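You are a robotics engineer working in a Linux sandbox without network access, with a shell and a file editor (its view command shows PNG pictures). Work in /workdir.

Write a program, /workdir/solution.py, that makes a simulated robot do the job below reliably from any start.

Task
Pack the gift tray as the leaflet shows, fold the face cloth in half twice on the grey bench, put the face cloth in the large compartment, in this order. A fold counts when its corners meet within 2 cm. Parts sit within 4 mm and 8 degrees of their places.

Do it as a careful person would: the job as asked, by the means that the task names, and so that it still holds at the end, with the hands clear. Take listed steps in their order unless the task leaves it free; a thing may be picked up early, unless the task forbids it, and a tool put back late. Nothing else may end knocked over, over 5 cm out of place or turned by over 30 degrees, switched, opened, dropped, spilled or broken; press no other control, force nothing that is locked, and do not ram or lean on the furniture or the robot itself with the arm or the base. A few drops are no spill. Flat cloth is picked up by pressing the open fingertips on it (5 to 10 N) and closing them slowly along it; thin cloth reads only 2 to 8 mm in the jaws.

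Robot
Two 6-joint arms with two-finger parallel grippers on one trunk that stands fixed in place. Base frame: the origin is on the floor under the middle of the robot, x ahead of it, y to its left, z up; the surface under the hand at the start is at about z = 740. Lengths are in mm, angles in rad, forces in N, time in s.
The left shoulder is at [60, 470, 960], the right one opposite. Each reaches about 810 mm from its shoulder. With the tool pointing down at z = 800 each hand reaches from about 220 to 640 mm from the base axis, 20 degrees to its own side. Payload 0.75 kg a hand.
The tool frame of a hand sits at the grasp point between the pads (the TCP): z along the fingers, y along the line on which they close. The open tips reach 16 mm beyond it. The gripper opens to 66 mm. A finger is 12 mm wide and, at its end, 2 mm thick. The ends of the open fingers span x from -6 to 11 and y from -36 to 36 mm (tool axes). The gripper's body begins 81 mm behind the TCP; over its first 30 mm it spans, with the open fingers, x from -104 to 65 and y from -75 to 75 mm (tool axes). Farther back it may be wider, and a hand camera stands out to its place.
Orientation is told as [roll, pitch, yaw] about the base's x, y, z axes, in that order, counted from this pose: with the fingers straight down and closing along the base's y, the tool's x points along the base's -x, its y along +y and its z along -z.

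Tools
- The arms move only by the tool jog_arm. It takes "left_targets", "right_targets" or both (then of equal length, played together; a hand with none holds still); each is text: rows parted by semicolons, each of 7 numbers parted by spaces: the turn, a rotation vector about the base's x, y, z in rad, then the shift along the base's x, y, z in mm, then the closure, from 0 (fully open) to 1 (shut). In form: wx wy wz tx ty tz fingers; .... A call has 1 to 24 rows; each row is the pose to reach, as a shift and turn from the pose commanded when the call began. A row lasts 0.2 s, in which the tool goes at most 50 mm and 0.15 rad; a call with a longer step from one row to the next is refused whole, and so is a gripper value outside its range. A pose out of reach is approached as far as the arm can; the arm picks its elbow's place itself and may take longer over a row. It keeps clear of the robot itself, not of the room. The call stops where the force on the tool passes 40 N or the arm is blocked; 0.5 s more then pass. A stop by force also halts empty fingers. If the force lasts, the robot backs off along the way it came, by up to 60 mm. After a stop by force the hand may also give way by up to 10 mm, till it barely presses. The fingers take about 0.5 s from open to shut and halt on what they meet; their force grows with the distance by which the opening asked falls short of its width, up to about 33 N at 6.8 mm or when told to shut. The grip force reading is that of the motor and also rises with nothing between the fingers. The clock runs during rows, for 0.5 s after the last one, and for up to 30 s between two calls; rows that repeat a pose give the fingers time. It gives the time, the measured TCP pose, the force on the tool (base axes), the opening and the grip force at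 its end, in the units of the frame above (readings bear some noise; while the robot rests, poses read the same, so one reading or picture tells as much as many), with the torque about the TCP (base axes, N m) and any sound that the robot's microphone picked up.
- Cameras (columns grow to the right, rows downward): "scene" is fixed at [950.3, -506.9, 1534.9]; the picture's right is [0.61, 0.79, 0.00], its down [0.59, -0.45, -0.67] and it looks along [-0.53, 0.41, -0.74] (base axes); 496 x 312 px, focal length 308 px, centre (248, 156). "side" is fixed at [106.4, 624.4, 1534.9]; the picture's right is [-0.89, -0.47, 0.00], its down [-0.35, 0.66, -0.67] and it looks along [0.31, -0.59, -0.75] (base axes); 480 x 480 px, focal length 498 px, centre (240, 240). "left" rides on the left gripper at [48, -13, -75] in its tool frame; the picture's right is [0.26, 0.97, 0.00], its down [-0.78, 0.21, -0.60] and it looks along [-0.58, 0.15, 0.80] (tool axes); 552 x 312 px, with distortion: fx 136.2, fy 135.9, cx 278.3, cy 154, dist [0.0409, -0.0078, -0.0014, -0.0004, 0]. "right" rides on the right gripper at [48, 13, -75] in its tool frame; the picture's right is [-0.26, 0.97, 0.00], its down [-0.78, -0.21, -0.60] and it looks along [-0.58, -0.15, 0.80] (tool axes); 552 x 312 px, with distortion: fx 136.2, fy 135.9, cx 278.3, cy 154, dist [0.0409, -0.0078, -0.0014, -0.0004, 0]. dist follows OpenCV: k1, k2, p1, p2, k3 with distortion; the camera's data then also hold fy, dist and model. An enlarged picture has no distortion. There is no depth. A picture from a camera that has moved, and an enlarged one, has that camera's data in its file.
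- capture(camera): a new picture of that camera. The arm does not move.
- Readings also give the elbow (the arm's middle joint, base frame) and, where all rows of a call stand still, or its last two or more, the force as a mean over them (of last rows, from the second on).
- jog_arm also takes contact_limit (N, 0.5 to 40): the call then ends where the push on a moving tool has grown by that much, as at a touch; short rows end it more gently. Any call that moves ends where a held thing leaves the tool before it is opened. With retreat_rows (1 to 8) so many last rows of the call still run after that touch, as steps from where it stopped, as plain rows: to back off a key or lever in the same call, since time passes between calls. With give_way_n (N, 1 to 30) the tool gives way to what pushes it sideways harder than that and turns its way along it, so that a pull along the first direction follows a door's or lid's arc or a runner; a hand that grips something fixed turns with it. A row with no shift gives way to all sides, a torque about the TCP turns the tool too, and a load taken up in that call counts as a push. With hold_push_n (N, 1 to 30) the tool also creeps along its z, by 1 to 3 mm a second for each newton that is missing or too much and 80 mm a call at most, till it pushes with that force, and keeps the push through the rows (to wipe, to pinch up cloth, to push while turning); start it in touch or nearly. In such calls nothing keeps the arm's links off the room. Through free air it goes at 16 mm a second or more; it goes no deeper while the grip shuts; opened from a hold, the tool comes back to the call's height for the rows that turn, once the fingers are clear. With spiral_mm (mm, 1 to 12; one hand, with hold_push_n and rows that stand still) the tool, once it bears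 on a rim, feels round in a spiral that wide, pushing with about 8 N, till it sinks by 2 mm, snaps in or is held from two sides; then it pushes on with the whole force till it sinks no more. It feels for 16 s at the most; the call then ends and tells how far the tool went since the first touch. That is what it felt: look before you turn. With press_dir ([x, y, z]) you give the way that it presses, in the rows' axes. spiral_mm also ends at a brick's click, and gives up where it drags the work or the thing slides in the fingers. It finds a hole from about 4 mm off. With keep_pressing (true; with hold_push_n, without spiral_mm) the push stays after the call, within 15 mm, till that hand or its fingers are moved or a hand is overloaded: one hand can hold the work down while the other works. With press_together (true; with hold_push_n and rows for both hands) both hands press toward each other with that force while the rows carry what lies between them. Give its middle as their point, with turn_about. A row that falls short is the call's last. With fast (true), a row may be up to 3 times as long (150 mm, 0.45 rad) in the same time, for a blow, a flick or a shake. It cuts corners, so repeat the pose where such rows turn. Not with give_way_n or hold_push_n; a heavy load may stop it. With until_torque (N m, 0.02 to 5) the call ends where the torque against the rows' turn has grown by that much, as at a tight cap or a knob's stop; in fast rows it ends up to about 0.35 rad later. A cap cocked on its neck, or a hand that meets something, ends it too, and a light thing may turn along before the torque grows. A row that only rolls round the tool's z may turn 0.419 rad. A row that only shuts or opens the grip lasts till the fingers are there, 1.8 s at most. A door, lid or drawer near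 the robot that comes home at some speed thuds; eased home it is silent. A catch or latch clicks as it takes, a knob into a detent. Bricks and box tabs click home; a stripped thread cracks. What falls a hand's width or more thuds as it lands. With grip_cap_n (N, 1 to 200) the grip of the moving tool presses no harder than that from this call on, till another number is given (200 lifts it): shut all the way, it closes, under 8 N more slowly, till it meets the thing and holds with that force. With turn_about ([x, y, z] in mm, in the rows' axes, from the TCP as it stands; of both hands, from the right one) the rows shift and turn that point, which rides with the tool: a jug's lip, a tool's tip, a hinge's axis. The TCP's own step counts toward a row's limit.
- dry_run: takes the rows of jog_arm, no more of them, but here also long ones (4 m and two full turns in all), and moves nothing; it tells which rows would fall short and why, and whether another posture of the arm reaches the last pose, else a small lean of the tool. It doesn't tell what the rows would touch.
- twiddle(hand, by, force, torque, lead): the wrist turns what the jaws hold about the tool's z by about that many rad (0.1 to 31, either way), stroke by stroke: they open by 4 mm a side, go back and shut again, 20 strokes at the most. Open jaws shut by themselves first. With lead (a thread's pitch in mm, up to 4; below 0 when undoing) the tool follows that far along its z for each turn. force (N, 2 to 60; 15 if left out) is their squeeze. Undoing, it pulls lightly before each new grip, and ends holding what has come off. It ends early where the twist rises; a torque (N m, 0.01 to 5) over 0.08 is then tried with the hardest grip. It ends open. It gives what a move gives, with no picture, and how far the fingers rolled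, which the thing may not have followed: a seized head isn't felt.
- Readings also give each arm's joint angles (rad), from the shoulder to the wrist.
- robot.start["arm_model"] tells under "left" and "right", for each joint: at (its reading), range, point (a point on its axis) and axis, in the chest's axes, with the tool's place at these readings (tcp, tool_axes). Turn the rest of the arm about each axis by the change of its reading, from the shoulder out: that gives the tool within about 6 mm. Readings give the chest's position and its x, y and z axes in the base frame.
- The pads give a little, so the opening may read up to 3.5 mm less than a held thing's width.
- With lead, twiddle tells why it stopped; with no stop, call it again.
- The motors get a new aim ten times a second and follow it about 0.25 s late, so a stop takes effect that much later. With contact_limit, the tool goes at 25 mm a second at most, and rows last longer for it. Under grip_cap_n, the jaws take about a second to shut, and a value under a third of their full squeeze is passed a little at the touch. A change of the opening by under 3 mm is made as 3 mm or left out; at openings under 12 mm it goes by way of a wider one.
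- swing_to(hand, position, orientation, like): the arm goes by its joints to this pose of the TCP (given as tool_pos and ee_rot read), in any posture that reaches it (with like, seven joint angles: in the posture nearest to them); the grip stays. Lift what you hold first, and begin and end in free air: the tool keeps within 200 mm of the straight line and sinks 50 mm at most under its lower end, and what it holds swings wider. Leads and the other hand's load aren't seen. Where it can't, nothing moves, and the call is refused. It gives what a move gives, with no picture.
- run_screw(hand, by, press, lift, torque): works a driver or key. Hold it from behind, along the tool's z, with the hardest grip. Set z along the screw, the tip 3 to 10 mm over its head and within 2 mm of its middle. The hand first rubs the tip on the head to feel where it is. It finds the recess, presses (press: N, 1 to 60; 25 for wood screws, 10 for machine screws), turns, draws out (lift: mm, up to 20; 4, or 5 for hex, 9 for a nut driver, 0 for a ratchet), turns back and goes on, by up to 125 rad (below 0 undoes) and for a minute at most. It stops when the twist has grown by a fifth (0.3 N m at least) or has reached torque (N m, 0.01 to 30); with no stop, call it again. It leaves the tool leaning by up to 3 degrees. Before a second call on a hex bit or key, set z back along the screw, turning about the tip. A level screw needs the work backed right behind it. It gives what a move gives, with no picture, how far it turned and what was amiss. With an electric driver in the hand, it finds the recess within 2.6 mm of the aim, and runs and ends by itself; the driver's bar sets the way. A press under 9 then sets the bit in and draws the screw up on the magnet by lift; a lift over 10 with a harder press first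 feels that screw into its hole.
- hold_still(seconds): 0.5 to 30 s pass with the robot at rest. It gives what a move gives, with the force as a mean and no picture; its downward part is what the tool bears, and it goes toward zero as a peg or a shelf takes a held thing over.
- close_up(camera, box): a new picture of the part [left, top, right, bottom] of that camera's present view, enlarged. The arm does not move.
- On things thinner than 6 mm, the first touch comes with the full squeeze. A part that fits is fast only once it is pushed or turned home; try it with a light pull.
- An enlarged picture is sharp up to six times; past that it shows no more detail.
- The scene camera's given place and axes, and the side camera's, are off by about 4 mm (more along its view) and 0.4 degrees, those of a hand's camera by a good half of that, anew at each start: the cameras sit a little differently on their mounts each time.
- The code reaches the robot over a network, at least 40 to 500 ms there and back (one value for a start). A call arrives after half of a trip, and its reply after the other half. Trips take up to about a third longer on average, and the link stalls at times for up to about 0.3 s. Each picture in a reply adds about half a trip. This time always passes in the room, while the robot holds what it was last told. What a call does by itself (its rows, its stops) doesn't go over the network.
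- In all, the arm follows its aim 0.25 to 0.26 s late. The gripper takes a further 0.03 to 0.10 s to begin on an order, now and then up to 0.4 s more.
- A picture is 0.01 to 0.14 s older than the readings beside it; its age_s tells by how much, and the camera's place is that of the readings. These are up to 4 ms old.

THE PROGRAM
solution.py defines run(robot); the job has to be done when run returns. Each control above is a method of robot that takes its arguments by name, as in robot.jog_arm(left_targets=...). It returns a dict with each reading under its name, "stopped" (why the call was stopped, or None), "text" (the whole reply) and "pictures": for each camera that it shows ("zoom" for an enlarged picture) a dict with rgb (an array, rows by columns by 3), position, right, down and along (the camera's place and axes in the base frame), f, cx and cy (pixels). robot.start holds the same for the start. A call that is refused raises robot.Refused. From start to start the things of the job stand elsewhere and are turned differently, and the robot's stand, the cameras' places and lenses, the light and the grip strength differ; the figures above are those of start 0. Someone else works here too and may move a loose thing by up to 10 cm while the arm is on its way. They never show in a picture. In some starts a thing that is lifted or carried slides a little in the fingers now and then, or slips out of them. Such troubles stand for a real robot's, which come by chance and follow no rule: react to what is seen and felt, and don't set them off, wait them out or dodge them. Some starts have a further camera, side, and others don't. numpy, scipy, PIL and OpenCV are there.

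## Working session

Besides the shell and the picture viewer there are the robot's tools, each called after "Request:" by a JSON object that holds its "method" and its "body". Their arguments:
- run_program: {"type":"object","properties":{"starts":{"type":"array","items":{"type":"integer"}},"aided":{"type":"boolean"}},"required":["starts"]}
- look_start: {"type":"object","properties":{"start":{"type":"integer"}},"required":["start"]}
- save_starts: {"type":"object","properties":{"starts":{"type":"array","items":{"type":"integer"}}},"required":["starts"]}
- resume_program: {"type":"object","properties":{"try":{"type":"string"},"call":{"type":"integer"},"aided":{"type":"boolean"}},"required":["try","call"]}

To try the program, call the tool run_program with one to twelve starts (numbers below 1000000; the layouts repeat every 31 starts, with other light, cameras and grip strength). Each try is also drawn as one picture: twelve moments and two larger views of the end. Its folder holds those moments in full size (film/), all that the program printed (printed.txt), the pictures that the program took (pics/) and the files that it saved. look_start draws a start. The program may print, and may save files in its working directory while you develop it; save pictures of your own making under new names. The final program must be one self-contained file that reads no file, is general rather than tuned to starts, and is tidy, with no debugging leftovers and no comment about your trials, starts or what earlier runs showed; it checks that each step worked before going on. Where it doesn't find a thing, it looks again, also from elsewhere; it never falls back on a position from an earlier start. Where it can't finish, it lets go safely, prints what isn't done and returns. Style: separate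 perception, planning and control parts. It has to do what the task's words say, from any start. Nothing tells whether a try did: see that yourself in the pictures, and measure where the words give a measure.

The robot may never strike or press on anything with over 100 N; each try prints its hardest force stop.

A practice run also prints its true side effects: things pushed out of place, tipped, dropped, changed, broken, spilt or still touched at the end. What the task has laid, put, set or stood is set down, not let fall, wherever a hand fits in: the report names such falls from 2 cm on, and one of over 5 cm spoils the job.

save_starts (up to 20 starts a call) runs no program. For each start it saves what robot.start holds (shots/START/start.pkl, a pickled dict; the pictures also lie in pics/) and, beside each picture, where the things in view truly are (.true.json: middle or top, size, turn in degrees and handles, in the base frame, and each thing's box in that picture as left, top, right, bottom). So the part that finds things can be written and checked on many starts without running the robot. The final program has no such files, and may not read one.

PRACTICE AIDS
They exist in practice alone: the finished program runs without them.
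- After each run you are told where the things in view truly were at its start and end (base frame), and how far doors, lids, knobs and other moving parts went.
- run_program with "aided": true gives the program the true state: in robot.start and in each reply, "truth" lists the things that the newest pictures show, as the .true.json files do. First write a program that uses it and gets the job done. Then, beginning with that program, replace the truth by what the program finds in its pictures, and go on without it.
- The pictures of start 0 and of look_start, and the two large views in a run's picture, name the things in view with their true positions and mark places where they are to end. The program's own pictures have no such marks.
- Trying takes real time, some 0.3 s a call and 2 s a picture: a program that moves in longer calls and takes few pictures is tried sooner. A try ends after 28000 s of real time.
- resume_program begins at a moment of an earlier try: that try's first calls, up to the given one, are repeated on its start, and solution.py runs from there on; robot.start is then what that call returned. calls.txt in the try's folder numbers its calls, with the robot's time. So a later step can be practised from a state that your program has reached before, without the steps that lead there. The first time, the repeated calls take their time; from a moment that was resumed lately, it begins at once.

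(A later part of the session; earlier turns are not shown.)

View /workdir/tmp/a.png

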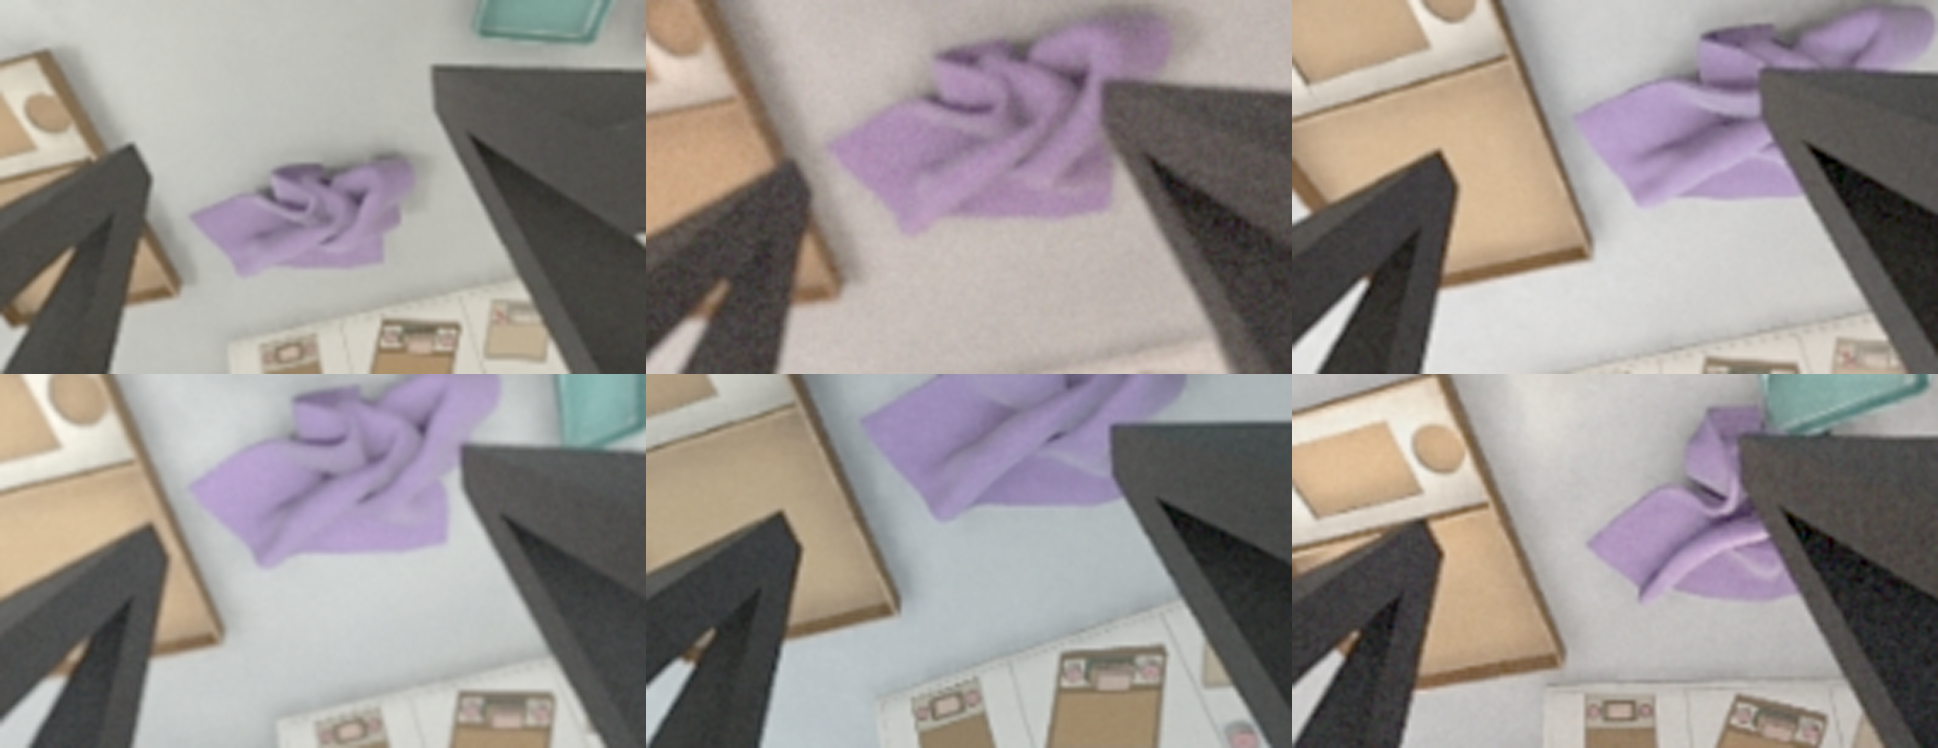

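```bash
cd /workdir; ls; ls exp an tools runs; cat exp/base.py; cat exp/e2.py
```

```text
an
exp
pics
runs
shots
solution.py
start0
tmp
tools
an:
fit0.py
fit1.py
fit2.py
fit3.py
fit4.py
fric.py
lay.py

exp:
base.py
e1.py
e2.py
e3.py

runs:
003_start3
004_start0
005_start15
005_start37
005_start4
006_start15
006_start4
006_start5
007_start15

tools:
mont.py
import numpy as np, json, time, pickle, cv2
from PIL import Image
from scipy.spatial.transform import Rotation as Rot
R0=np.diag([-1.,1,-1])
def rot(rpy): return Rot.from_euler('xyz',rpy).as_matrix()@R0
def rv(R): return Rot.from_matrix(R).as_rotvec()
def ex(w): return Rot.from_rotvec(w).as_matrix()
def down(yaw,lean=0.,ldir=0.):
    """tool pointing down, leaning so that tips point toward direction ldir"""
    ax=np.array([np.sin(ldir),-np.cos(ldir),0])
    return ex(ax*lean)@ex([0,0,yaw])@R0
class Bot:
    def __init__(s,robot):
        s.r=robot; s.last=robot.start; s.grip={}; s.log=[]; s.truth=robot.start.get('truth')
        for h in('left','right'): s.grip[h]=0. if s.last[h+'_opening']>60 else 1.
        s.t0=time.time(); s.n=0
    def call(s,name,**k):
        r=getattr(s.r,name)(**k); s.n+=1
        if 'left_tool_pos' in r or 'right_tool_pos' in r: s.last={**s.last,**r}
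        if r.get('truth'): s.truth=r['truth']
        s.log.append((s.n,name,k,{a:b for a,b in r.items() if a!='pictures'}))
        if r.get('stopped'): print('STOP',s.n,r['stopped'])
        return r
    def pose(s,h): return np.array(s.last[h+'_tool_pos']),rot(s.last[h+'_ee_rot'])
    def state(s,h): return '%s p=%s r=%s F=%s o=%.1f gf=%.1f'%(h[0],s.last[h+'_tool_pos'],s.last[h+'_ee_rot'],s.last[h+'_wrist_force'],s.last[h+'_opening'],s.last[h+'_grasp_force'])
    def thing(s,name,k=0): return [x for x in s.truth if x['name']==name][k]
    def rows(s,rs): return ';'.join(' '.join('%.4f'%v for v in r) for r in rs)
    def rel(s,step=45,turn=0.14,n=None,hold=0,opts={},**hands):
        """hands: h=(w,t,grip)"""
        if n is None:
            n=max(1,max(int(np.ceil(max(np.linalg.norm(t)/step,np.linalg.norm(w)/turn))) for w,t,g in hands.values()))
        parts=int(np.ceil((n+hold)/24)); 
        n1=int(np.ceil(n/parts))
        for k in range(parts):
            a={}
            for h,(w,t,g) in hands.items():
                g0=s.grip[h]; g=g0 if g is None else g
                g1=g0+(g-g0)/(parts-k)
                rs=[list(np.array(w)/parts*(i+1)/n1)+list(np.array(t)/parts*(i+1)/n1)+[g0+(g1-g0)*(i+1)/n1] for i in range(n1)]
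                if k==parts-1: rs+= [rs[-1]]*hold
                a[h+'_targets']=s.rows(rs); s.grip[h]=g1
            r=s.call('jog_arm',**a,**opts)
            if r['stopped']: break
        return r
    def go(s,step=45,n=None,hold=0,opts={},**hands):
        """hands: h=(p,R[,grip])"""
        a={}
        for h,v in hands.items():
            p,R=s.pose(h)
            a[h]=(rv(v[1]@R.T) if v[1] is not None else np.zeros(3),np.array(v[0],float)-p,v[2] if len(v)>2 else None)
        return s.rel(step=step,n=n,hold=hold,opts=opts,**a)
    def shot(s,cam,box=None,name=None):
        r=s.call('capture',camera=cam) if box is None else s.call('close_up',camera=cam,box=[float(v) for v in box])
        p=dict(r['pictures'][cam if box is None else 'zoom'])
        p['cam']=cam; p['state']={k:v for k,v in s.last.items() if k not in('pictures','text','arm_model')}; p['truth']=r.get('truth')
        if name:
            pickle.dump(p,open('s%03d_%s.pkl'%(s.n,name),'wb')); Image.fromarray(p['rgb']).save('s%03d_%s.png'%(s.n,name))
        return p
    def zoom_at(s,cam,P,radius,name=None):
        c=s.cams[cam]
        d=np.array(P)-c['position']; z=d@c['along']
        u=c['cx']+c['f']*(d@c['right'])/z; v=c['cy']+c['f']*(d@c['down'])/z; r=c['f']*radius/z
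        H,W=c['rgb'].shape[:2]
        box=[max(0,u-r),max(0,v-r),min(W,u+r),min(H,v+r)]
        if box[2]-box[0]<5 or box[3]-box[1]<5: return None
        return s.shot(cam,box,name)
    def done(s):
        pickle.dump(s.log,open('log.pkl','wb')); print('real',time.time()-s.t0,'sim',s.last['t'])
import sys
def run(robot):
    sys.stdout=open('out.txt','w')
    b=Bot(robot); b.cams=robot.start['pictures']
    D=np.radians
    cl=b.thing('face cloth'); C=np.array(cl['own_corners'])
    var={375:0,452:1,415:2}[int(C[2][0])]
    e=C[1]-C[2]; a=np.arctan2(e[1],e[0])-D(45)   # inward diagonal
    u=np.array([np.cos(a),np.sin(a),0])
    if var==0: inset,w,yaw=12,50,a-D(90)
    if var==1: inset,w,yaw=28,44,a
    if var==2: inset,w,yaw=28,44,a-D(90)
    P=C[2]+u*inset; R=down(yaw); g=1-w/66
    print('var',var,P,np.degrees(yaw))
    b.go(right=([P[0],P[1],840],R,g),left=([330,330,1000],down(0)))
    b.go(right=([P[0],P[1],775],R,g)); b.go(right=([P[0],P[1],775],R,g))
    print(b.state('right')); b.shot('right',[196,40,356,200],name='above')
    z=np.zeros(3)
    r=b.rel(right=(z,z,g),n=8,opts=dict(hold_push_n=7)); print(b.last['t'],b.state('right'),r['text'][-300:])
    b.shot('right',[196,40,356,200],name='press')
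    r=b.rel(right=(z,z,1),n=10,hold=2,opts=dict(hold_push_n=7)); print(b.last['t'],b.state('right'))
    b.shot('right',[196,40,356,200],name='shut')
    b.rel(right=(z,[0,0,50],1),n=4); print(b.last['t'],b.state('right'))
    b.shot('right',[196,40,356,200],name='up')
    b.zoom_at('scene',P,100,name='up'); print(b.thing('face cloth'))
    b.go(right=([330,-100,1000],down(0,D(30),D(50))),step=30); print(b.last['t'],b.state('right'))
    b.zoom_at('scene',[380,-60,870],220,name='hang'); print(b.thing('face cloth'))
    b.go(right=([380,-40,1200],down(0,D(70),D(50))),step=30); print(b.last['t'],b.state('right'))
    b.call('hold_still',seconds=1)
    b.zoom_at('scene',[380,-40,980],280,name='hang'); b.zoom_at('side',[380,-40,980],280,name='hang'); print(b.thing('face cloth'))
    b.done(); sys.stdout.flush()
```

```bash
cd /workdir; cat an/fit0.py; cat an/fit2.py | head -80; cat an/fit4.py
```

```text
import numpy as np, cv2, pickle, glob, sys
from scipy.spatial.transform import Rotation as Rot
from scipy.optimize import least_squares
from scipy.ndimage import map_coordinates, gaussian_filter
def ex(w): return Rot.from_rotvec(w).as_matrix()
def rv(R): return Rot.from_matrix(R).as_rotvec()
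class Cam:
    def __init__(s,p):
        s.pos=np.array(p['position'],float); R=np.array([p['right'],p['down'],p['along']],float).T
        u,_,v=np.linalg.svd(R); s.R=u@v; s.f=p['f']; s.fy=p.get('fy',p['f']); s.cx=p['cx']-.5; s.cy=p['cy']-.5; s.dist=p.get('dist'); s.rgb=p['rgb']
    def proj(s,P,pos=None,R=None):
        q=(P-(s.pos if pos is None else pos))@(s.R if R is None else R)
        z=np.maximum(q[...,2],1e-3); x=q[...,0]/z; y=q[...,1]/z
        if s.dist is not None:
            k1,k2,p1,p2,_=s.dist; r2=np.minimum(x*x+y*y,5.5); k=1+k1*r2+k2*r2*r2
            x,y=x*k+2*p1*x*y+p2*(r2+2*x*x),y*k+p1*(r2+2*y*y)+2*p2*x*y
        return np.stack([s.cx+s.f*x,s.cy+s.fy*y],-1)
def seg(a,b,step=4):
    a=np.array(a,float);b=np.array(b,float);L=np.linalg.norm(b-a);n=max(2,int(L/step))
    t=(np.arange(n)+.5)/n; return a+t[:,None]*(b-a),np.tile((b-a)/L,(n,1))
def rect(x0,x1,y0,y1,z,n=20):
    P=[];T=[];N=[]
    for a,b,nn in(((x0,y0),(x1,y0),(0,-1)),((x1,y0),(x1,y1),(1,0)),((x1,y1),(x0,y1),(0,1)),((x0,y1),(x0,y0),(-1,0))):
        a=np.array(a,float);b=np.array(b,float);t=np.linspace(.07,.93,n)[:,None]
        P.append(np.c_[a+t*(b-a),np.full(n,z)]);T.append(np.tile(np.r_[(b-a)/np.linalg.norm(b-a),0],(n,1)));N.append(np.tile(np.r_[nn,0],(n,1)))
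    return np.vstack(P),np.vstack(T),np.vstack(N).astype(float)
def circ(x,y,r,z,n=32):
    a=np.arange(n)*2*np.pi/n;N=np.c_[np.cos(a),np.sin(a),0*a]
    return np.array([x,y,z])+r*N,np.c_[-np.sin(a),np.cos(a),0*a],N
def hit(P,c,lo,hi):
    d=c-P
    with np.errstate(all='ignore'):
        t0=(np.array(lo)-P)/d;t1=(np.array(hi)-P)/d
    a=np.minimum(t0,t1).max(1);b=np.maximum(t0,t1).min(1)
    return (b>np.maximum(a,0)+1e-9)&(a<1)
WALLS=[((-145,-110,0),(-141,110,28)),((141,-110,0),(145,110,28)),((-145,-110,0),(145,-106,28)),((-145,106,0),(145,110,28)),((-45,-110,0),(-41,110,28))]
def tray(g,c):
    zi,hw,hl,r,yh,xc,rim=g
    out=[]
    P,T,N=rect(-145,145,-110,110,28,40); front=((c-P)*N).sum(1)>0
    P[front,2]=0; out.append((P,T,N,np.ones(len(P),bool)))
    P,T,N=rect(-141,-45,-106,106,zi,30); front=((c-P)*N).sum(1)>0
    P[front,2]=28; out.append((P,T,-N,np.ones(len(P),bool)))
    for P,T,N in (rect(xc-hw,xc+hw,-hl,hl,zi),circ(xc,yh,r,zi),circ(xc,-yh,r,zi)):
        front=((c-P)*N).sum(1)>0
        out.append((P,T,N,front))
    P,T,N,V=[np.concatenate(x) for x in zip(*out)]
    for lo,hi in WALLS: V&=~hit(P,c,np.array(lo)+.2,np.array(hi)-.2)
    return P,T,N,V
def measure(cam,feat,dark,P,T,N,pos,R,rng,thr=.05):
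    u=cam.proj(P,pos,R); t=cam.proj(P+T*.1,pos,R)-u; t/=np.linalg.norm(t,axis=1,keepdims=True)+1e-12
    n=np.c_[-t[:,1],t[:,0]]
    return u,n
def search(feat,dark,u,n,rng,thr):
    s=np.arange(-rng-2,rng+2.01,.5); q=u[:,None]+s[None,:,None]*n[:,None]
    v=map_coordinates(feat,[q[...,1],q[...,0]],order=1,cval=np.nan)
    dk=map_coordinates(dark,[q[...,1],q[...,0]],order=1,cval=1)
    g=np.nan_to_num(v[:,:-4]-v[:,4:]); g[dk[:,2:-2]>.1]=0
    k=np.argmax(g*np.exp(-(s[2:-2]/rng)**2/2),1); i=np.arange(len(u)); k=np.clip(k,1,g.shape[1]-2)
    a,b,c=g[i,k-1],g[i,k],g[i,k+1]
    ok=(b>thr)&(a>0)&(c>0)
    off=s[2:-2][k]+.5*np.clip(.5*(a-c)/np.minimum(a-2*b+c,-1e-9),-1,1)
    return u+off[:,None]*n,ok
def features(rgb):
    im=gaussian_filter(rgb.astype(float),(.7,.7,0))
    f=(im[...,0]-im[...,2])/(im[...,0]+im[...,2]+20)
    mx=im.max(2); dark=cv2.dilate(((mx<.42*np.percentile(mx,75))&(f<.12)).astype(np.uint8),np.ones((5,5)))
    return f,dark.astype(float)
def normals(cam,P,T,N,pos,R):
    u=cam.proj(P,pos,R); t=cam.proj(P+T*.1,pos,R)-u; t/=np.linalg.norm(t,axis=1,keepdims=True)+1e-12
    n=np.c_[-t[:,1],t[:,0]]
    # brown side: for silhouettes the normal that leaves the brown region
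    m=cam.proj(P+N*.1,pos,R)-u; n*=np.sign((m*n).sum(1))[:,None]
    return u,n
def fit_cam(cam,origin,g,rngs=(16,12,8,6,4,3,2,2),free_g=False,draw=None):
    feat,dark=features(cam.rgb); x=np.zeros(6); g=np.array(g,float)
    for rng in rngs:
        pos=cam.pos+x[:3]-origin; R=ex(x[3:])@cam.R
        P,T,N,V=tray(g,pos); u,n=normals(cam,P,T,N,pos,R)
        V&=((P-pos)@R[:,2]>10)
        q,ok=search(feat,dark,u,n,rng,.04); ok&=V
        if ok.sum()<20: return None
        def res(y):
            PP=tray(y[6:],pos)[0] if free_g else P
            r=((cam.proj(PP[ok],cam.pos+y[:3]-origin,ex(y[3:6])@cam.R)-q[ok])*n[ok]).sum(1)
            return np.r_[r,y[:3]/30,y[3:6]/.1,(y[6:]-g)/30 if free_g else []]
        s=least_squares(res,np.r_[x,g] if free_g else x,loss='cauchy',f_scale=max(.4,rng/5),x_scale=[1,1,1,.005,.005,.005]+[1]*(7*free_g))
        x=s.x[:6]
        if free_g and rng<=4: g=s.x[6:]
    r=s.fun[:ok.sum()]
    if draw:
        im=cv2.resize(cam.rgb,None,fx=2,fy=2); uu=cam.proj(P,cam.pos+x[:3]-origin,ex(x[3:])@cam.R)
        for a,o,v in zip(uu,ok,V):
            if v: cv2.circle(im,(int(a[0]*2+1),int(a[1]*2+1)),1,(0,255,0) if o else (255,0,0),-1)
        cv2.imwrite(draw,im[...,::-1])
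    return x,g,ok.sum(),np.median(abs(r))
def origin(d):
    s=pickle.load(open(d+'/start.pkl','rb')); t=[x for x in s['truth'] if x['name']=='large compartment'][0]['top']
    return np.array(t)-[50,0,4]
if __name__=='__main__':
    np.set_printoptions(precision=2,suppress=True,linewidth=200)
    for d in sorted(glob.glob('runs/005_*')):
        for f in sorted(glob.glob(d+'/s*_small.pkl')+glob.glob(d+'/s*_tray.pkl')):
            c=Cam(pickle.load(open(f,'rb')))
            r=fit_cam(c,origin(d),[12,30,52,20,80,-93,0],rngs=(24,16,12,8,6,4,3,2,2,2),free_g=True,draw='tmp/f_%s_%s.png'%(d[9:],f.split('/')[-1][:4]))
            if r: print(f,r[0][:3],np.degrees(r[0][3:]),r[1],r[2],round(r[3],2))
import sys; sys.path.insert(0,'an')
from fit0 import *
np.set_printoptions(precision=2,suppress=True,linewidth=200)
R0=np.diag([-1.,1,-1])
def rot(rpy): return Rot.from_euler('xyz',rpy).as_matrix()@R0
J=[0,1,3,4,5,6]
class Arm:
    def __init__(s,m,chest):
        s.at=np.array(m['at'])[J]; s.pt=np.array(m['point'])[J]+chest; ax=np.array(m['axis'])[J]; s.ax=ax/np.linalg.norm(ax,axis=1,keepdims=True)
        s.tcp=np.array(m['tcp'])+chest; u,_,v=np.linalg.svd(np.array(m['tool_axes']).T); s.R=u@v
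    def fk(s,q):
        R=np.eye(3);t=np.zeros(3);pts=[];axs=[]
        for i in range(6):
            pts.append(R@s.pt[i]+t);axs.append(R@s.ax[i])
            E=ex(s.ax[i]*(q[i]-s.at[i])); t=R@(s.pt[i]-E@s.pt[i])+t; R=R@E
        return R@s.tcp+t,R@s.R,np.array(pts),np.array(axs)
if __name__=='__main__':
  data={}
  for d in sorted(glob.glob('runs/005_*')):
    st0=pickle.load(open(d+'/start.pkl','rb')); arm=Arm(st0['arm_model']['right'],np.array(st0['chest position']))
    L=[]
    for f in sorted(glob.glob(d+'/s*_r.pkl')+glob.glob(d+'/s*_rz.pkl')):
        p=pickle.load(open(f,'rb')); c=Cam(p); st=p['state']; q=np.array(st['right_joint angles'])[J]
        t,R,_,_=arm.fk(q); tr=np.array(st['right_tool_pos']); Rr=rot(st['right_ee_rot'])
        print(f[-10:],'fk-read',t-tr,np.degrees(rv(R@Rr.T)),'cam in tool',Rr.T@(c.pos-tr),np.degrees(rv(Rr.T@c.R)),st['chest position'],st['chest axes'][2], st['right_wrist_force'])
    break
import sys; sys.path.insert(0,'an')
from fit2 import *
data=pickle.load(open('tmp/cal.pkl','rb'))
def grav(arm,q):
    t,R,pts,axs=arm.fk(q)
    ms=[(1,(pts[1]+pts[2])/2,.8),(2,(pts[2]+pts[4])/2,.75),(4,pts[4]+R[:,2]*95,.95)]
    tau=np.zeros(6)
    for j in range(6):
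        for k,c,m in ms:
            if j<=k: tau[j]+=axs[j]@np.cross((c-pts[j])/1000,[0,0,-9.81*m])
    return tau
def campose(arm,v,y,mode):
    q=v['q']; c=v['c']; t,R,_,_=arm.fk(q)
    dq=y[:6].copy()
    if mode>=1: dq+=y[12:18]*grav(arm,q)
    t2,R2,_,_=arm.fk(q+dq); E=R2@R.T
    pos=t2+E@(c.pos-t)+R2@y[6:9]; RR=ex(R2@y[9:12])@E@c.R
    return pos,RR,t2,R2,t,R
for mode in (0,1):
  for arm,L in data:
    def res(y):
        out=[]
        for v in L:
            pos,RR=campose(arm,v,y,mode)[:2]
            out.append(((v['c'].proj(v['P'],pos,RR)-v['m'])*v['n']).sum(1)/3)
        return np.concatenate(out+[y[:6]/.05,y[6:9]/2,y[9:12]/.005,y[12:18]/.01])
    s=least_squares(res,np.zeros(18),loss='soft_l1',f_scale=.5,x_scale='jac'); y=s.x
    print('mode',mode,'dq',np.degrees(y[:6]),'mount',y[6:9],np.degrees(y[9:12]),'sag',np.degrees(y[12:]),'cost',s.cost)
    for v in L:
        pos,RR,t2,R2,t,R=campose(arm,v,y,mode); c=v['c']; x=v['x']
        r=((c.proj(v['P'],pos,RR)-v['m'])*v['n']).sum(1)
        if mode==1: print('  ',v['f'],'dpos',c.pos+x[:3]-pos,'drot',np.degrees(rv(ex(x[3:])@c.R@RR.T)),'med %.2f'%np.median(abs(r)),'tcp err',t2-t)
```

View /workdir/start0/pics/000_scene.png

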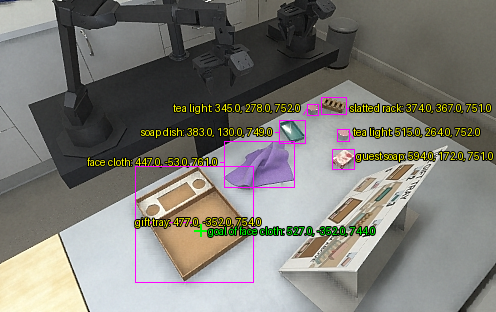

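```bash
cd /workdir; python3 -c "
import json,pickle
print(json.dumps(json.load(open('shots/0/pics/000_scene.true.json')))[:3500])
s=pickle.load(open('shots/0/start.pkl','rb'))
print(s.keys()); print(s['arm_model']['right']); print({k:(v if k!='rgb' else v.shape) for k,v in s['pictures']['right'].items()})
"; ls runs/005_start4 | head -100; cat an/fric.py; cat an/lay.py
```

```text
{"time_s": 0.0, "things": [{"name": "soap dish", "centre": [383.0, 130.0, 749.0], "size": [102.0, 58.0, 18.0], "yaw": 165.0, "tilt": 0, "foot_top_z": [740.0, 758.0], "box": [279, 120, 305, 143]}, {"name": "slatted rack", "centre": [374.0, 367.0, 751.0], "size": [88.0, 48.0, 23.0], "yaw": 25.0, "tilt": 0, "foot_top_z": [740.0, 763.0], "box": [321, 97, 346, 114]}, {"name": "guest soap", "centre": [594.0, 172.0, 751.0], "size": [66.0, 44.0, 22.0], "yaw": 94.0, "tilt": 0, "foot_top_z": [740.0, 762.0], "box": [332, 149, 354, 169]}, {"name": "tea light", "centre": [515.0, 264.0, 752.0], "size": [38.0, 38.0, 24.0], "yaw": -93.0, "tilt": 0, "foot_top_z": [740.0, 764.0], "box": [337, 129, 349, 141]}, {"name": "tea light", "centre": [345.0, 278.0, 752.0], "size": [38.0, 38.0, 24.0], "yaw": 81.0, "tilt": 0, "foot_top_z": [740.0, 764.0], "box": [307, 104, 318, 115]}, {"name": "face cloth", "centre": [447.0, -53.0, 761.0], "corners": [[407.0, -193.0, 743.0], [461.0, -181.0, 747.0], [554.0, -18.0, 744.0], [417.0, 51.0, 762.0]], "top_z": 797.0, "own_corners": [[482.0, 15.0, 743.0], [397.0, -36.0, 743.0], [407.0, -193.0, 743.0], [554.0, -18.0, 744.0]], "lies_open": 0.35, "box": [224, 141, 294, 187]}, {"name": "grey bench", "top": [682.0, -52.0, 740.0], "size": [1240.0, 790.0], "yaw": -90.0}, {"name": "large compartment", "top": [527.0, -352.0, 744.0], "size": [212.0, 182.0], "yaw": -90.0}, {"name": "gift tray",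 "centre": [477.0, -352.0, 754.0], "size": [220.0, 290.0, 28.0], "yaw": -90.0, "tilt": 0, "foot_top_z": [740.0, 768.0], "box": [135, 166, 253, 282]}]}
dict_keys(['stopped', 'text', 't', 'left_tool_pos', 'left_ee_rot', 'left_wrist_force', 'left_wrist_torque', 'left_opening', 'left_grasp_force', 'left_joint angles', 'left_elbow', 'right_tool_pos', 'right_ee_rot', 'right_wrist_force', 'right_wrist_torque', 'right_opening', 'right_grasp_force', 'right_joint angles', 'right_elbow', 'chest position', 'chest axes', 'pictures', 'arm_model'])
{'at': [0.90635, 0.2892, 0.0, 1.28805, -0.00035, 1.57743, 0.90583], 'range': [[-3.05433, 3.05433], [-1.81514, 1.22173], [0.0, 0.0], [0.03491, 3.10669], [-3.05433, 3.05433], [-1.8326, 2.19911], [-3.05433, 3.05433]], 'point': [[60.0, -470.0, -48.1], [60.0, -470.0, 0.0], [60.0, -470.0, 0.0], [148.0, -357.7, 270.6], [271.3, -200.3, 269.3], [333.0, -121.5, 268.6], [332.1, -122.7, 163.9]], 'axis': [[0.0, 0.0, 1.0], [-0.7872, 0.6167, 0.0], [0.0, 0.0, 0.0], [-0.7872, 0.6167, 0.0], [0.6167, 0.7872, -0.0065], [-0.7872, 0.6167, -0.0004], [-0.0078, -0.0107, -0.9999]], 'slides': [False, False, False, False, False, False, False], 'tcp': [331.5, -123.7, 68.9], 'tool_axes': [[-1.0, 0.0004, 0.007], [0.0003, 0.9999, -0.0107], [-0.007, -0.0107, -0.9999]]}
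{'position': array([ 284.4, -109.7, 1104.1]), 'right': array([ 0.2559,  0.9666, -0.0122]), 'down': array([ 0.78  , -0.1989,  0.5933]), 'along': array([ 0.571 , -0.1613, -0.8049]), 'f': 136.2, 'cx': 278.3, 'cy': 154.0, 'fy': 135.9, 'dist': array([ 0.0409, -0.0078, -0.0014, -0.0004,  0.    ]), 'model': 'radial', 'age_s': 0.042, 'rgb': (312, 552, 3)}
calls.txt
film
film.png
log.pkl
pics
printed.txt
s002_r.pkl
s002_r.png
s003_l.pkl
s003_l.png
s005_r.pkl
s005_r.png
s006_l.pkl
s006_l.png
s007_rz.pkl
s007_rz.png
s008_lz.pkl
s008_lz.png
s010_r.pkl
s010_r.png
s011_l.pkl
s011_l.png
s013_r.pkl
s013_r.png
s014_l.pkl
s014_l.png
s015_rz.pkl
s015_rz.png
s016_lz.pkl
s016_lz.png
s018_r.pkl
s018_r.png
s019_l.pkl
s019_l.png
s021_r.pkl
s021_r.png
s022_l.pkl
s022_l.png
s024_r.pkl
s024_r.png
s025_l.pkl
s025_l.png
s027_r.pkl
s027_r.png
s028_l.pkl
s028_l.png
s030_r.pkl
s030_r.png
s031_l.pkl
s031_l.png
s033_r.pkl
s033_r.png
s034_l.pkl
s034_l.png
s036_r.pkl
s036_r.png
s037_l.pkl
s037_l.png
s039_r.pkl
s039_r.png
s040_l.pkl
s040_l.png
s042_r.pkl
s042_r.png
s043_l.pkl
s043_l.png
s045_r.pkl
s045_r.png
s046_l.pkl
s046_l.png
s047_scene_small.pkl
s047_scene_small.png
s048_scene_tray.pkl
s048_scene_tray.png
s049_scene_soap_dish.pkl
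s049_scene_soap_dish.png
s050_scene_slatted_rack.pkl
s050_scene_slatted_rack.png
s051_scene_guest_soap.pkl
s051_scene_guest_soap.png
s052_scene_tea_light.pkl
s052_scene_tea_light.png
s053_side_small.pkl
s053_side_small.png
s054_side_tray.pkl
s054_side_tray.png
s055_side_soap_dish.pkl
s055_side_soap_dish.png
s056_side_slatted_rack.pkl
s056_side_slatted_rack.png
s057_side_guest_soap.pkl
s057_side_guest_soap.png
s058_side_tea_light.pkl
s058_side_tea_light.png
solution.py
start.pkl
import sys; sys.path.insert(0,'an')
from fit2 import *
def ik(arm,p,R,q):
    q=q.copy()
    for _ in range(30):
        t,Rq,pts,axs=arm.fk(q); Jm=np.r_[np.cross(axs,t-pts).T,axs.T*200]; e=np.r_[p-t,200*rv(R@Rq.T)]
        q+=np.linalg.solve(Jm.T@Jm+np.eye(6)*1,Jm.T@e)
    return q
for d in ['runs/005_start15','runs/005_start4']:
    st0=pickle.load(open(d+'/start.pkl','rb')); log=pickle.load(open(d+'/log.pkl','rb'))
    h='right'
    arm=Arm(st0['arm_model'][h],np.array(st0['chest position']))
    p=np.array(st0[h+'_tool_pos']);R=rot(st0[h+'_ee_rot']); ql=np.array(st0[h+'_joint angles'])[J]; qcl=ql
    for n,name,k,r in log:
        if name!='jog_arm' or h+'_targets' not in k: continue
        row=np.array(k[h+'_targets'].split(';')[-1].split(),float); p=p+row[3:6]; R=ex(row[:3])@R
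        q=np.array(r[h+'_joint angles'])[J]; qc=ik(arm,p,R,q)
        print(n,'dq',((q-ql)*1000).round().astype(int),'c-q',((qc-q)*1000).round().astype(int),'dp',p-r[h+'_tool_pos'],r[h+'_wrist_force'],[x for x in r if 'short' in x or 'command' in x], r['text'][:80] if not r['text'].startswith('t:') else '')
        ql=q
import sys,json; sys.path.insert(0,'an')
from fit2 import *
M={'left':[],'right':[]}
for s in range(31):
    th={}
    for c in('scene','side','left','right'):
        for x in json.load(open(f'shots/{s}/pics/000_{c}.true.json'))['things']: th[(x['name'],tuple(x.get('centre',x.get('top'))))]=x
    d=pickle.load(open(f'shots/{s}/start.pkl','rb'))
    for h in M:
        m=d['arm_model'][h]; R=np.array(m['tool_axes']).T; c=Cam(d['pictures'][h]); M[h].append(np.r_[R.T@(c.pos-np.array(m['tcp'])-[0,0,960]),np.degrees(rv(R.T@c.R))])
    L=[x for (n,_),x in th.items() if 'leaflet' in n]; bench=[x for (n,_),x in th.items() if 'bench' in n][0]
    parts=[x for (n,_),x in th.items() if n in('soap dish','slatted rack','guest soap','tea light')]
    far=max(parts,key=lambda x:np.hypot(x['centre'][0]-60,x['centre'][1]-470))
    gaps=min(np.hypot(*(np.array(a['centre'])-b['centre'])[:2]) for a in parts for b in parts if a is not b)
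    print(s,'front',bench['top'][0]-395,'leaf',(L[0]['centre'],L[0]['yaw']) if L else None,'far',far['name'],round(np.hypot(far['centre'][0]-60,far['centre'][1]-470)),'mingap',round(gaps),d['left_tool_pos'],d['right_tool_pos'],set(n for n,_ in th)-{'soap dish','slatted rack','guest soap','tea light','face cloth','grey bench','large compartment','gift tray','gift leaflet'})
for h in M: print(h,np.mean(M[h],0),np.std(M[h],0))
```

```bash
cd /workdir; cat tools/mont.py; python3 tools/mont.py tmp/m.png 4 1.0 runs/005_start4/s047*.png runs/005_start4/s048*.png runs/005_start4/s049*.png runs/005_start4/s050*.png runs/005_start4/s051*.png runs/005_start4/s052*.png runs/005_start4/s007_rz.png runs/005_start4/s008_lz.png  runs/005_start4/s015_rz.png runs/005_start4/s016_lz.png runs/005_start4/s045_r.png runs/005_start4/s046_l.png; python3 an/lay.py | cut -c1-150
```

```text
#!/usr/bin/env python3
"""mont.py out cols scale files..."""
import sys, os
from PIL import Image, ImageDraw
out, cols, sc = sys.argv[1], int(sys.argv[2]), float(sys.argv[3])
ims=[Image.open(f).convert('RGB') for f in sys.argv[4:]]
w=int(max(i.width for i in ims)*sc); h=int(max(i.height for i in ims)*sc)
rows=(len(ims)+cols-1)//cols
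W=Image.new('RGB',(w*cols,h*rows))
for k,(i,f) in enumerate(zip(ims,sys.argv[4:])):
    i=i.resize((int(i.width*sc),int(i.height*sc)),Image.LANCZOS)
    d=ImageDraw.Draw(i); n=os.path.basename(f)[:-4]
    d.rectangle([0,0,6*len(n)+4,11],fill=(0,0,0)); d.text((2,0),n,fill=(255,255,0))
    W.paste(i,((k%cols)*w,(k//cols)*h))
W.save(out)
0 front 287.0 leaf None far guest soap 612 mingap 94 [311.1, 170.6, 1072.5] [331.4, -123.8, 1029.0] set()
1 front 237.0 leaf None far tea light 591 mingap 104 [276.3, 89.5, 1068.7] [264.6, -119.1, 1077.0] set()
2 front 237.0 leaf None far guest soap 529 mingap 82 [392.6, 277.5, 988.0] [342.9, -86.4, 981.0] set()
3 front 237.0 leaf None far soap dish 553 mingap 151 [402.4, 301.7, 1063.2] [348.4, -61.5, 1011.7] set()
4 front 237.0 leaf ([737.0, 68.0, 873.0], -73.0) far guest soap 514 mingap 102 [357.6, 217.4, 1009.4] [337.2, -108.0, 1042.8] set()
5 front 237.0 leaf None far guest soap 603 mingap 116 [332.3, 121.6, 1054.6] [335.1, -115.1, 1028.4] set()
6 front 287.0 leaf None far guest soap 498 mingap 73 [368.9, 197.6, 1003.7] [343.6, -84.6, 1012.4] set()
7 front 237.0 leaf None far slatted rack 500 mingap 103 [379.0, 314.8, 1056.5] [348.3, -60.2, 992.3] set()
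8 front 237.0 leaf ([756.0, -146.0, 873.0], -81.0) far guest soap 605 mingap 102 [329.7, 129.6, 1033.7] [372.9, -189.5, 1020.6] set()
9 front 287.0 leaf None far soap dish 567 mingap 123 [322.5, 146.9, 1013.6] [332.6, -121.7, 1027.0] set()
10 front 237.0 leaf None far tea light 481 mingap 95 [462.4, 330.9, 1003.5] [273.7, -96.7, 1071.0] set()
11 front 287.0 leaf None far soap dish 676 mingap 66 [323.8, 144.0, 999.4] [331.6, -123.9, 1043.4] set()
12 front 287.0 leaf None far tea light 680 mingap 91 [335.0, 115.5, 1046.5] [336.1, -249.5, 1072.1] set()
13 front 237.0 leaf ([701.0, -41.0, 873.0], -97.0) far tea light 549 mingap 119 [380.1, 173.6, 988.9] [328.5, -132.5, 1056.5] set()
14 front 287.0 leaf None far guest soap 545 mingap 153 [389.7, 256.6, 988.1] [338.6, -103.3, 994.1] set()
15 front 237.0 leaf None far soap dish 602 mingap 121 [378.5, 249.8, 1015.4] [326.4, -137.8, 1044.5] set()
16 front 237.0 leaf None far soap dish 580 mingap 79 [328.3, 133.6, 1004.1] [319.9, -152.1, 1059.7] set()
17 front 287.0 leaf None far slatted rack 613 mingap 103 [394.7, 202.3, 975.2] [324.6, -141.2, 1058.2] set()
18 front 237.0 leaf None far guest soap 494 mingap 99 [330.2, 129.0, 1016.1] [279.5, -77.5, 1039.8] set()
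19 front 237.0 leaf None far guest soap 572 mingap 109 [337.7, 108.0, 1048.8] [375.8, -182.3, 996.4] set()
20 front 237.0 leaf None far guest soap 515 mingap 116 [328.4, 132.0, 991.8] [278.7, -80.9, 1061.3] set()
21 front 237.0 leaf None far guest soap 491 mingap 127 [398.1, 284.0, 1018.3] [289.4, -24.5, 1071.6] set()
22 front 237.0 leaf None far guest soap 582 mingap 120 [277.2, 85.1, 1073.4] [329.2, -129.7, 994.6] set()
23 front 237.0 leaf ([705.0, -50.0, 873.0], -90.0) far tea light 653 mingap 138 [336.6, 109.0, 976.1] [432.6, -300.3, 1017.8] set()
24 front 237.0 leaf None far slatted rack 584 mingap 89 [362.4, 210.0, 1046.6] [389.1, -153.0, 981.1] set()
25 front 237.0 leaf None far tea light 507 mingap 130 [394.9, 369.0, 1038.0] [289.3, -26.6, 1071.6] set()
26 front 237.0 leaf None far soap dish 564 mingap 79 [369.8, 195.6, 1020.5] [330.5, -128.2, 1037.4] set()
27 front 287.0 leaf None far tea light 618 mingap 119 [335.6, 111.9, 1046.1] [382.9, -167.3, 981.3] set()
28 front 287.0 leaf None far guest soap 648 mingap 109 [458.9, 306.1, 1002.4] [347.8, -66.4, 1018.7] set()
29 front 237.0 leaf ([720.0, -220.0, 873.0], -85.0) far guest soap 595 mingap 103 [309.4, 172.6, 1064.5] [338.3, -105.4, 1036.1] set()
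30 front 287.0 leaf None far tea light 577 mingap 144 [385.2, 162.6, 985.7] [327.1, -135.2, 1003.9] set()
left [ 47.57 -12.8  -75.52 -31.16 -23.97  72.44] [0.92 0.66 0.09 0.04 0.05 0.05]
right [ 47.72  12.74 -75.06 -25.68 -33.35 100.8 ] [0.4  0.32 0.15 0.04 0.06 0.05]
```

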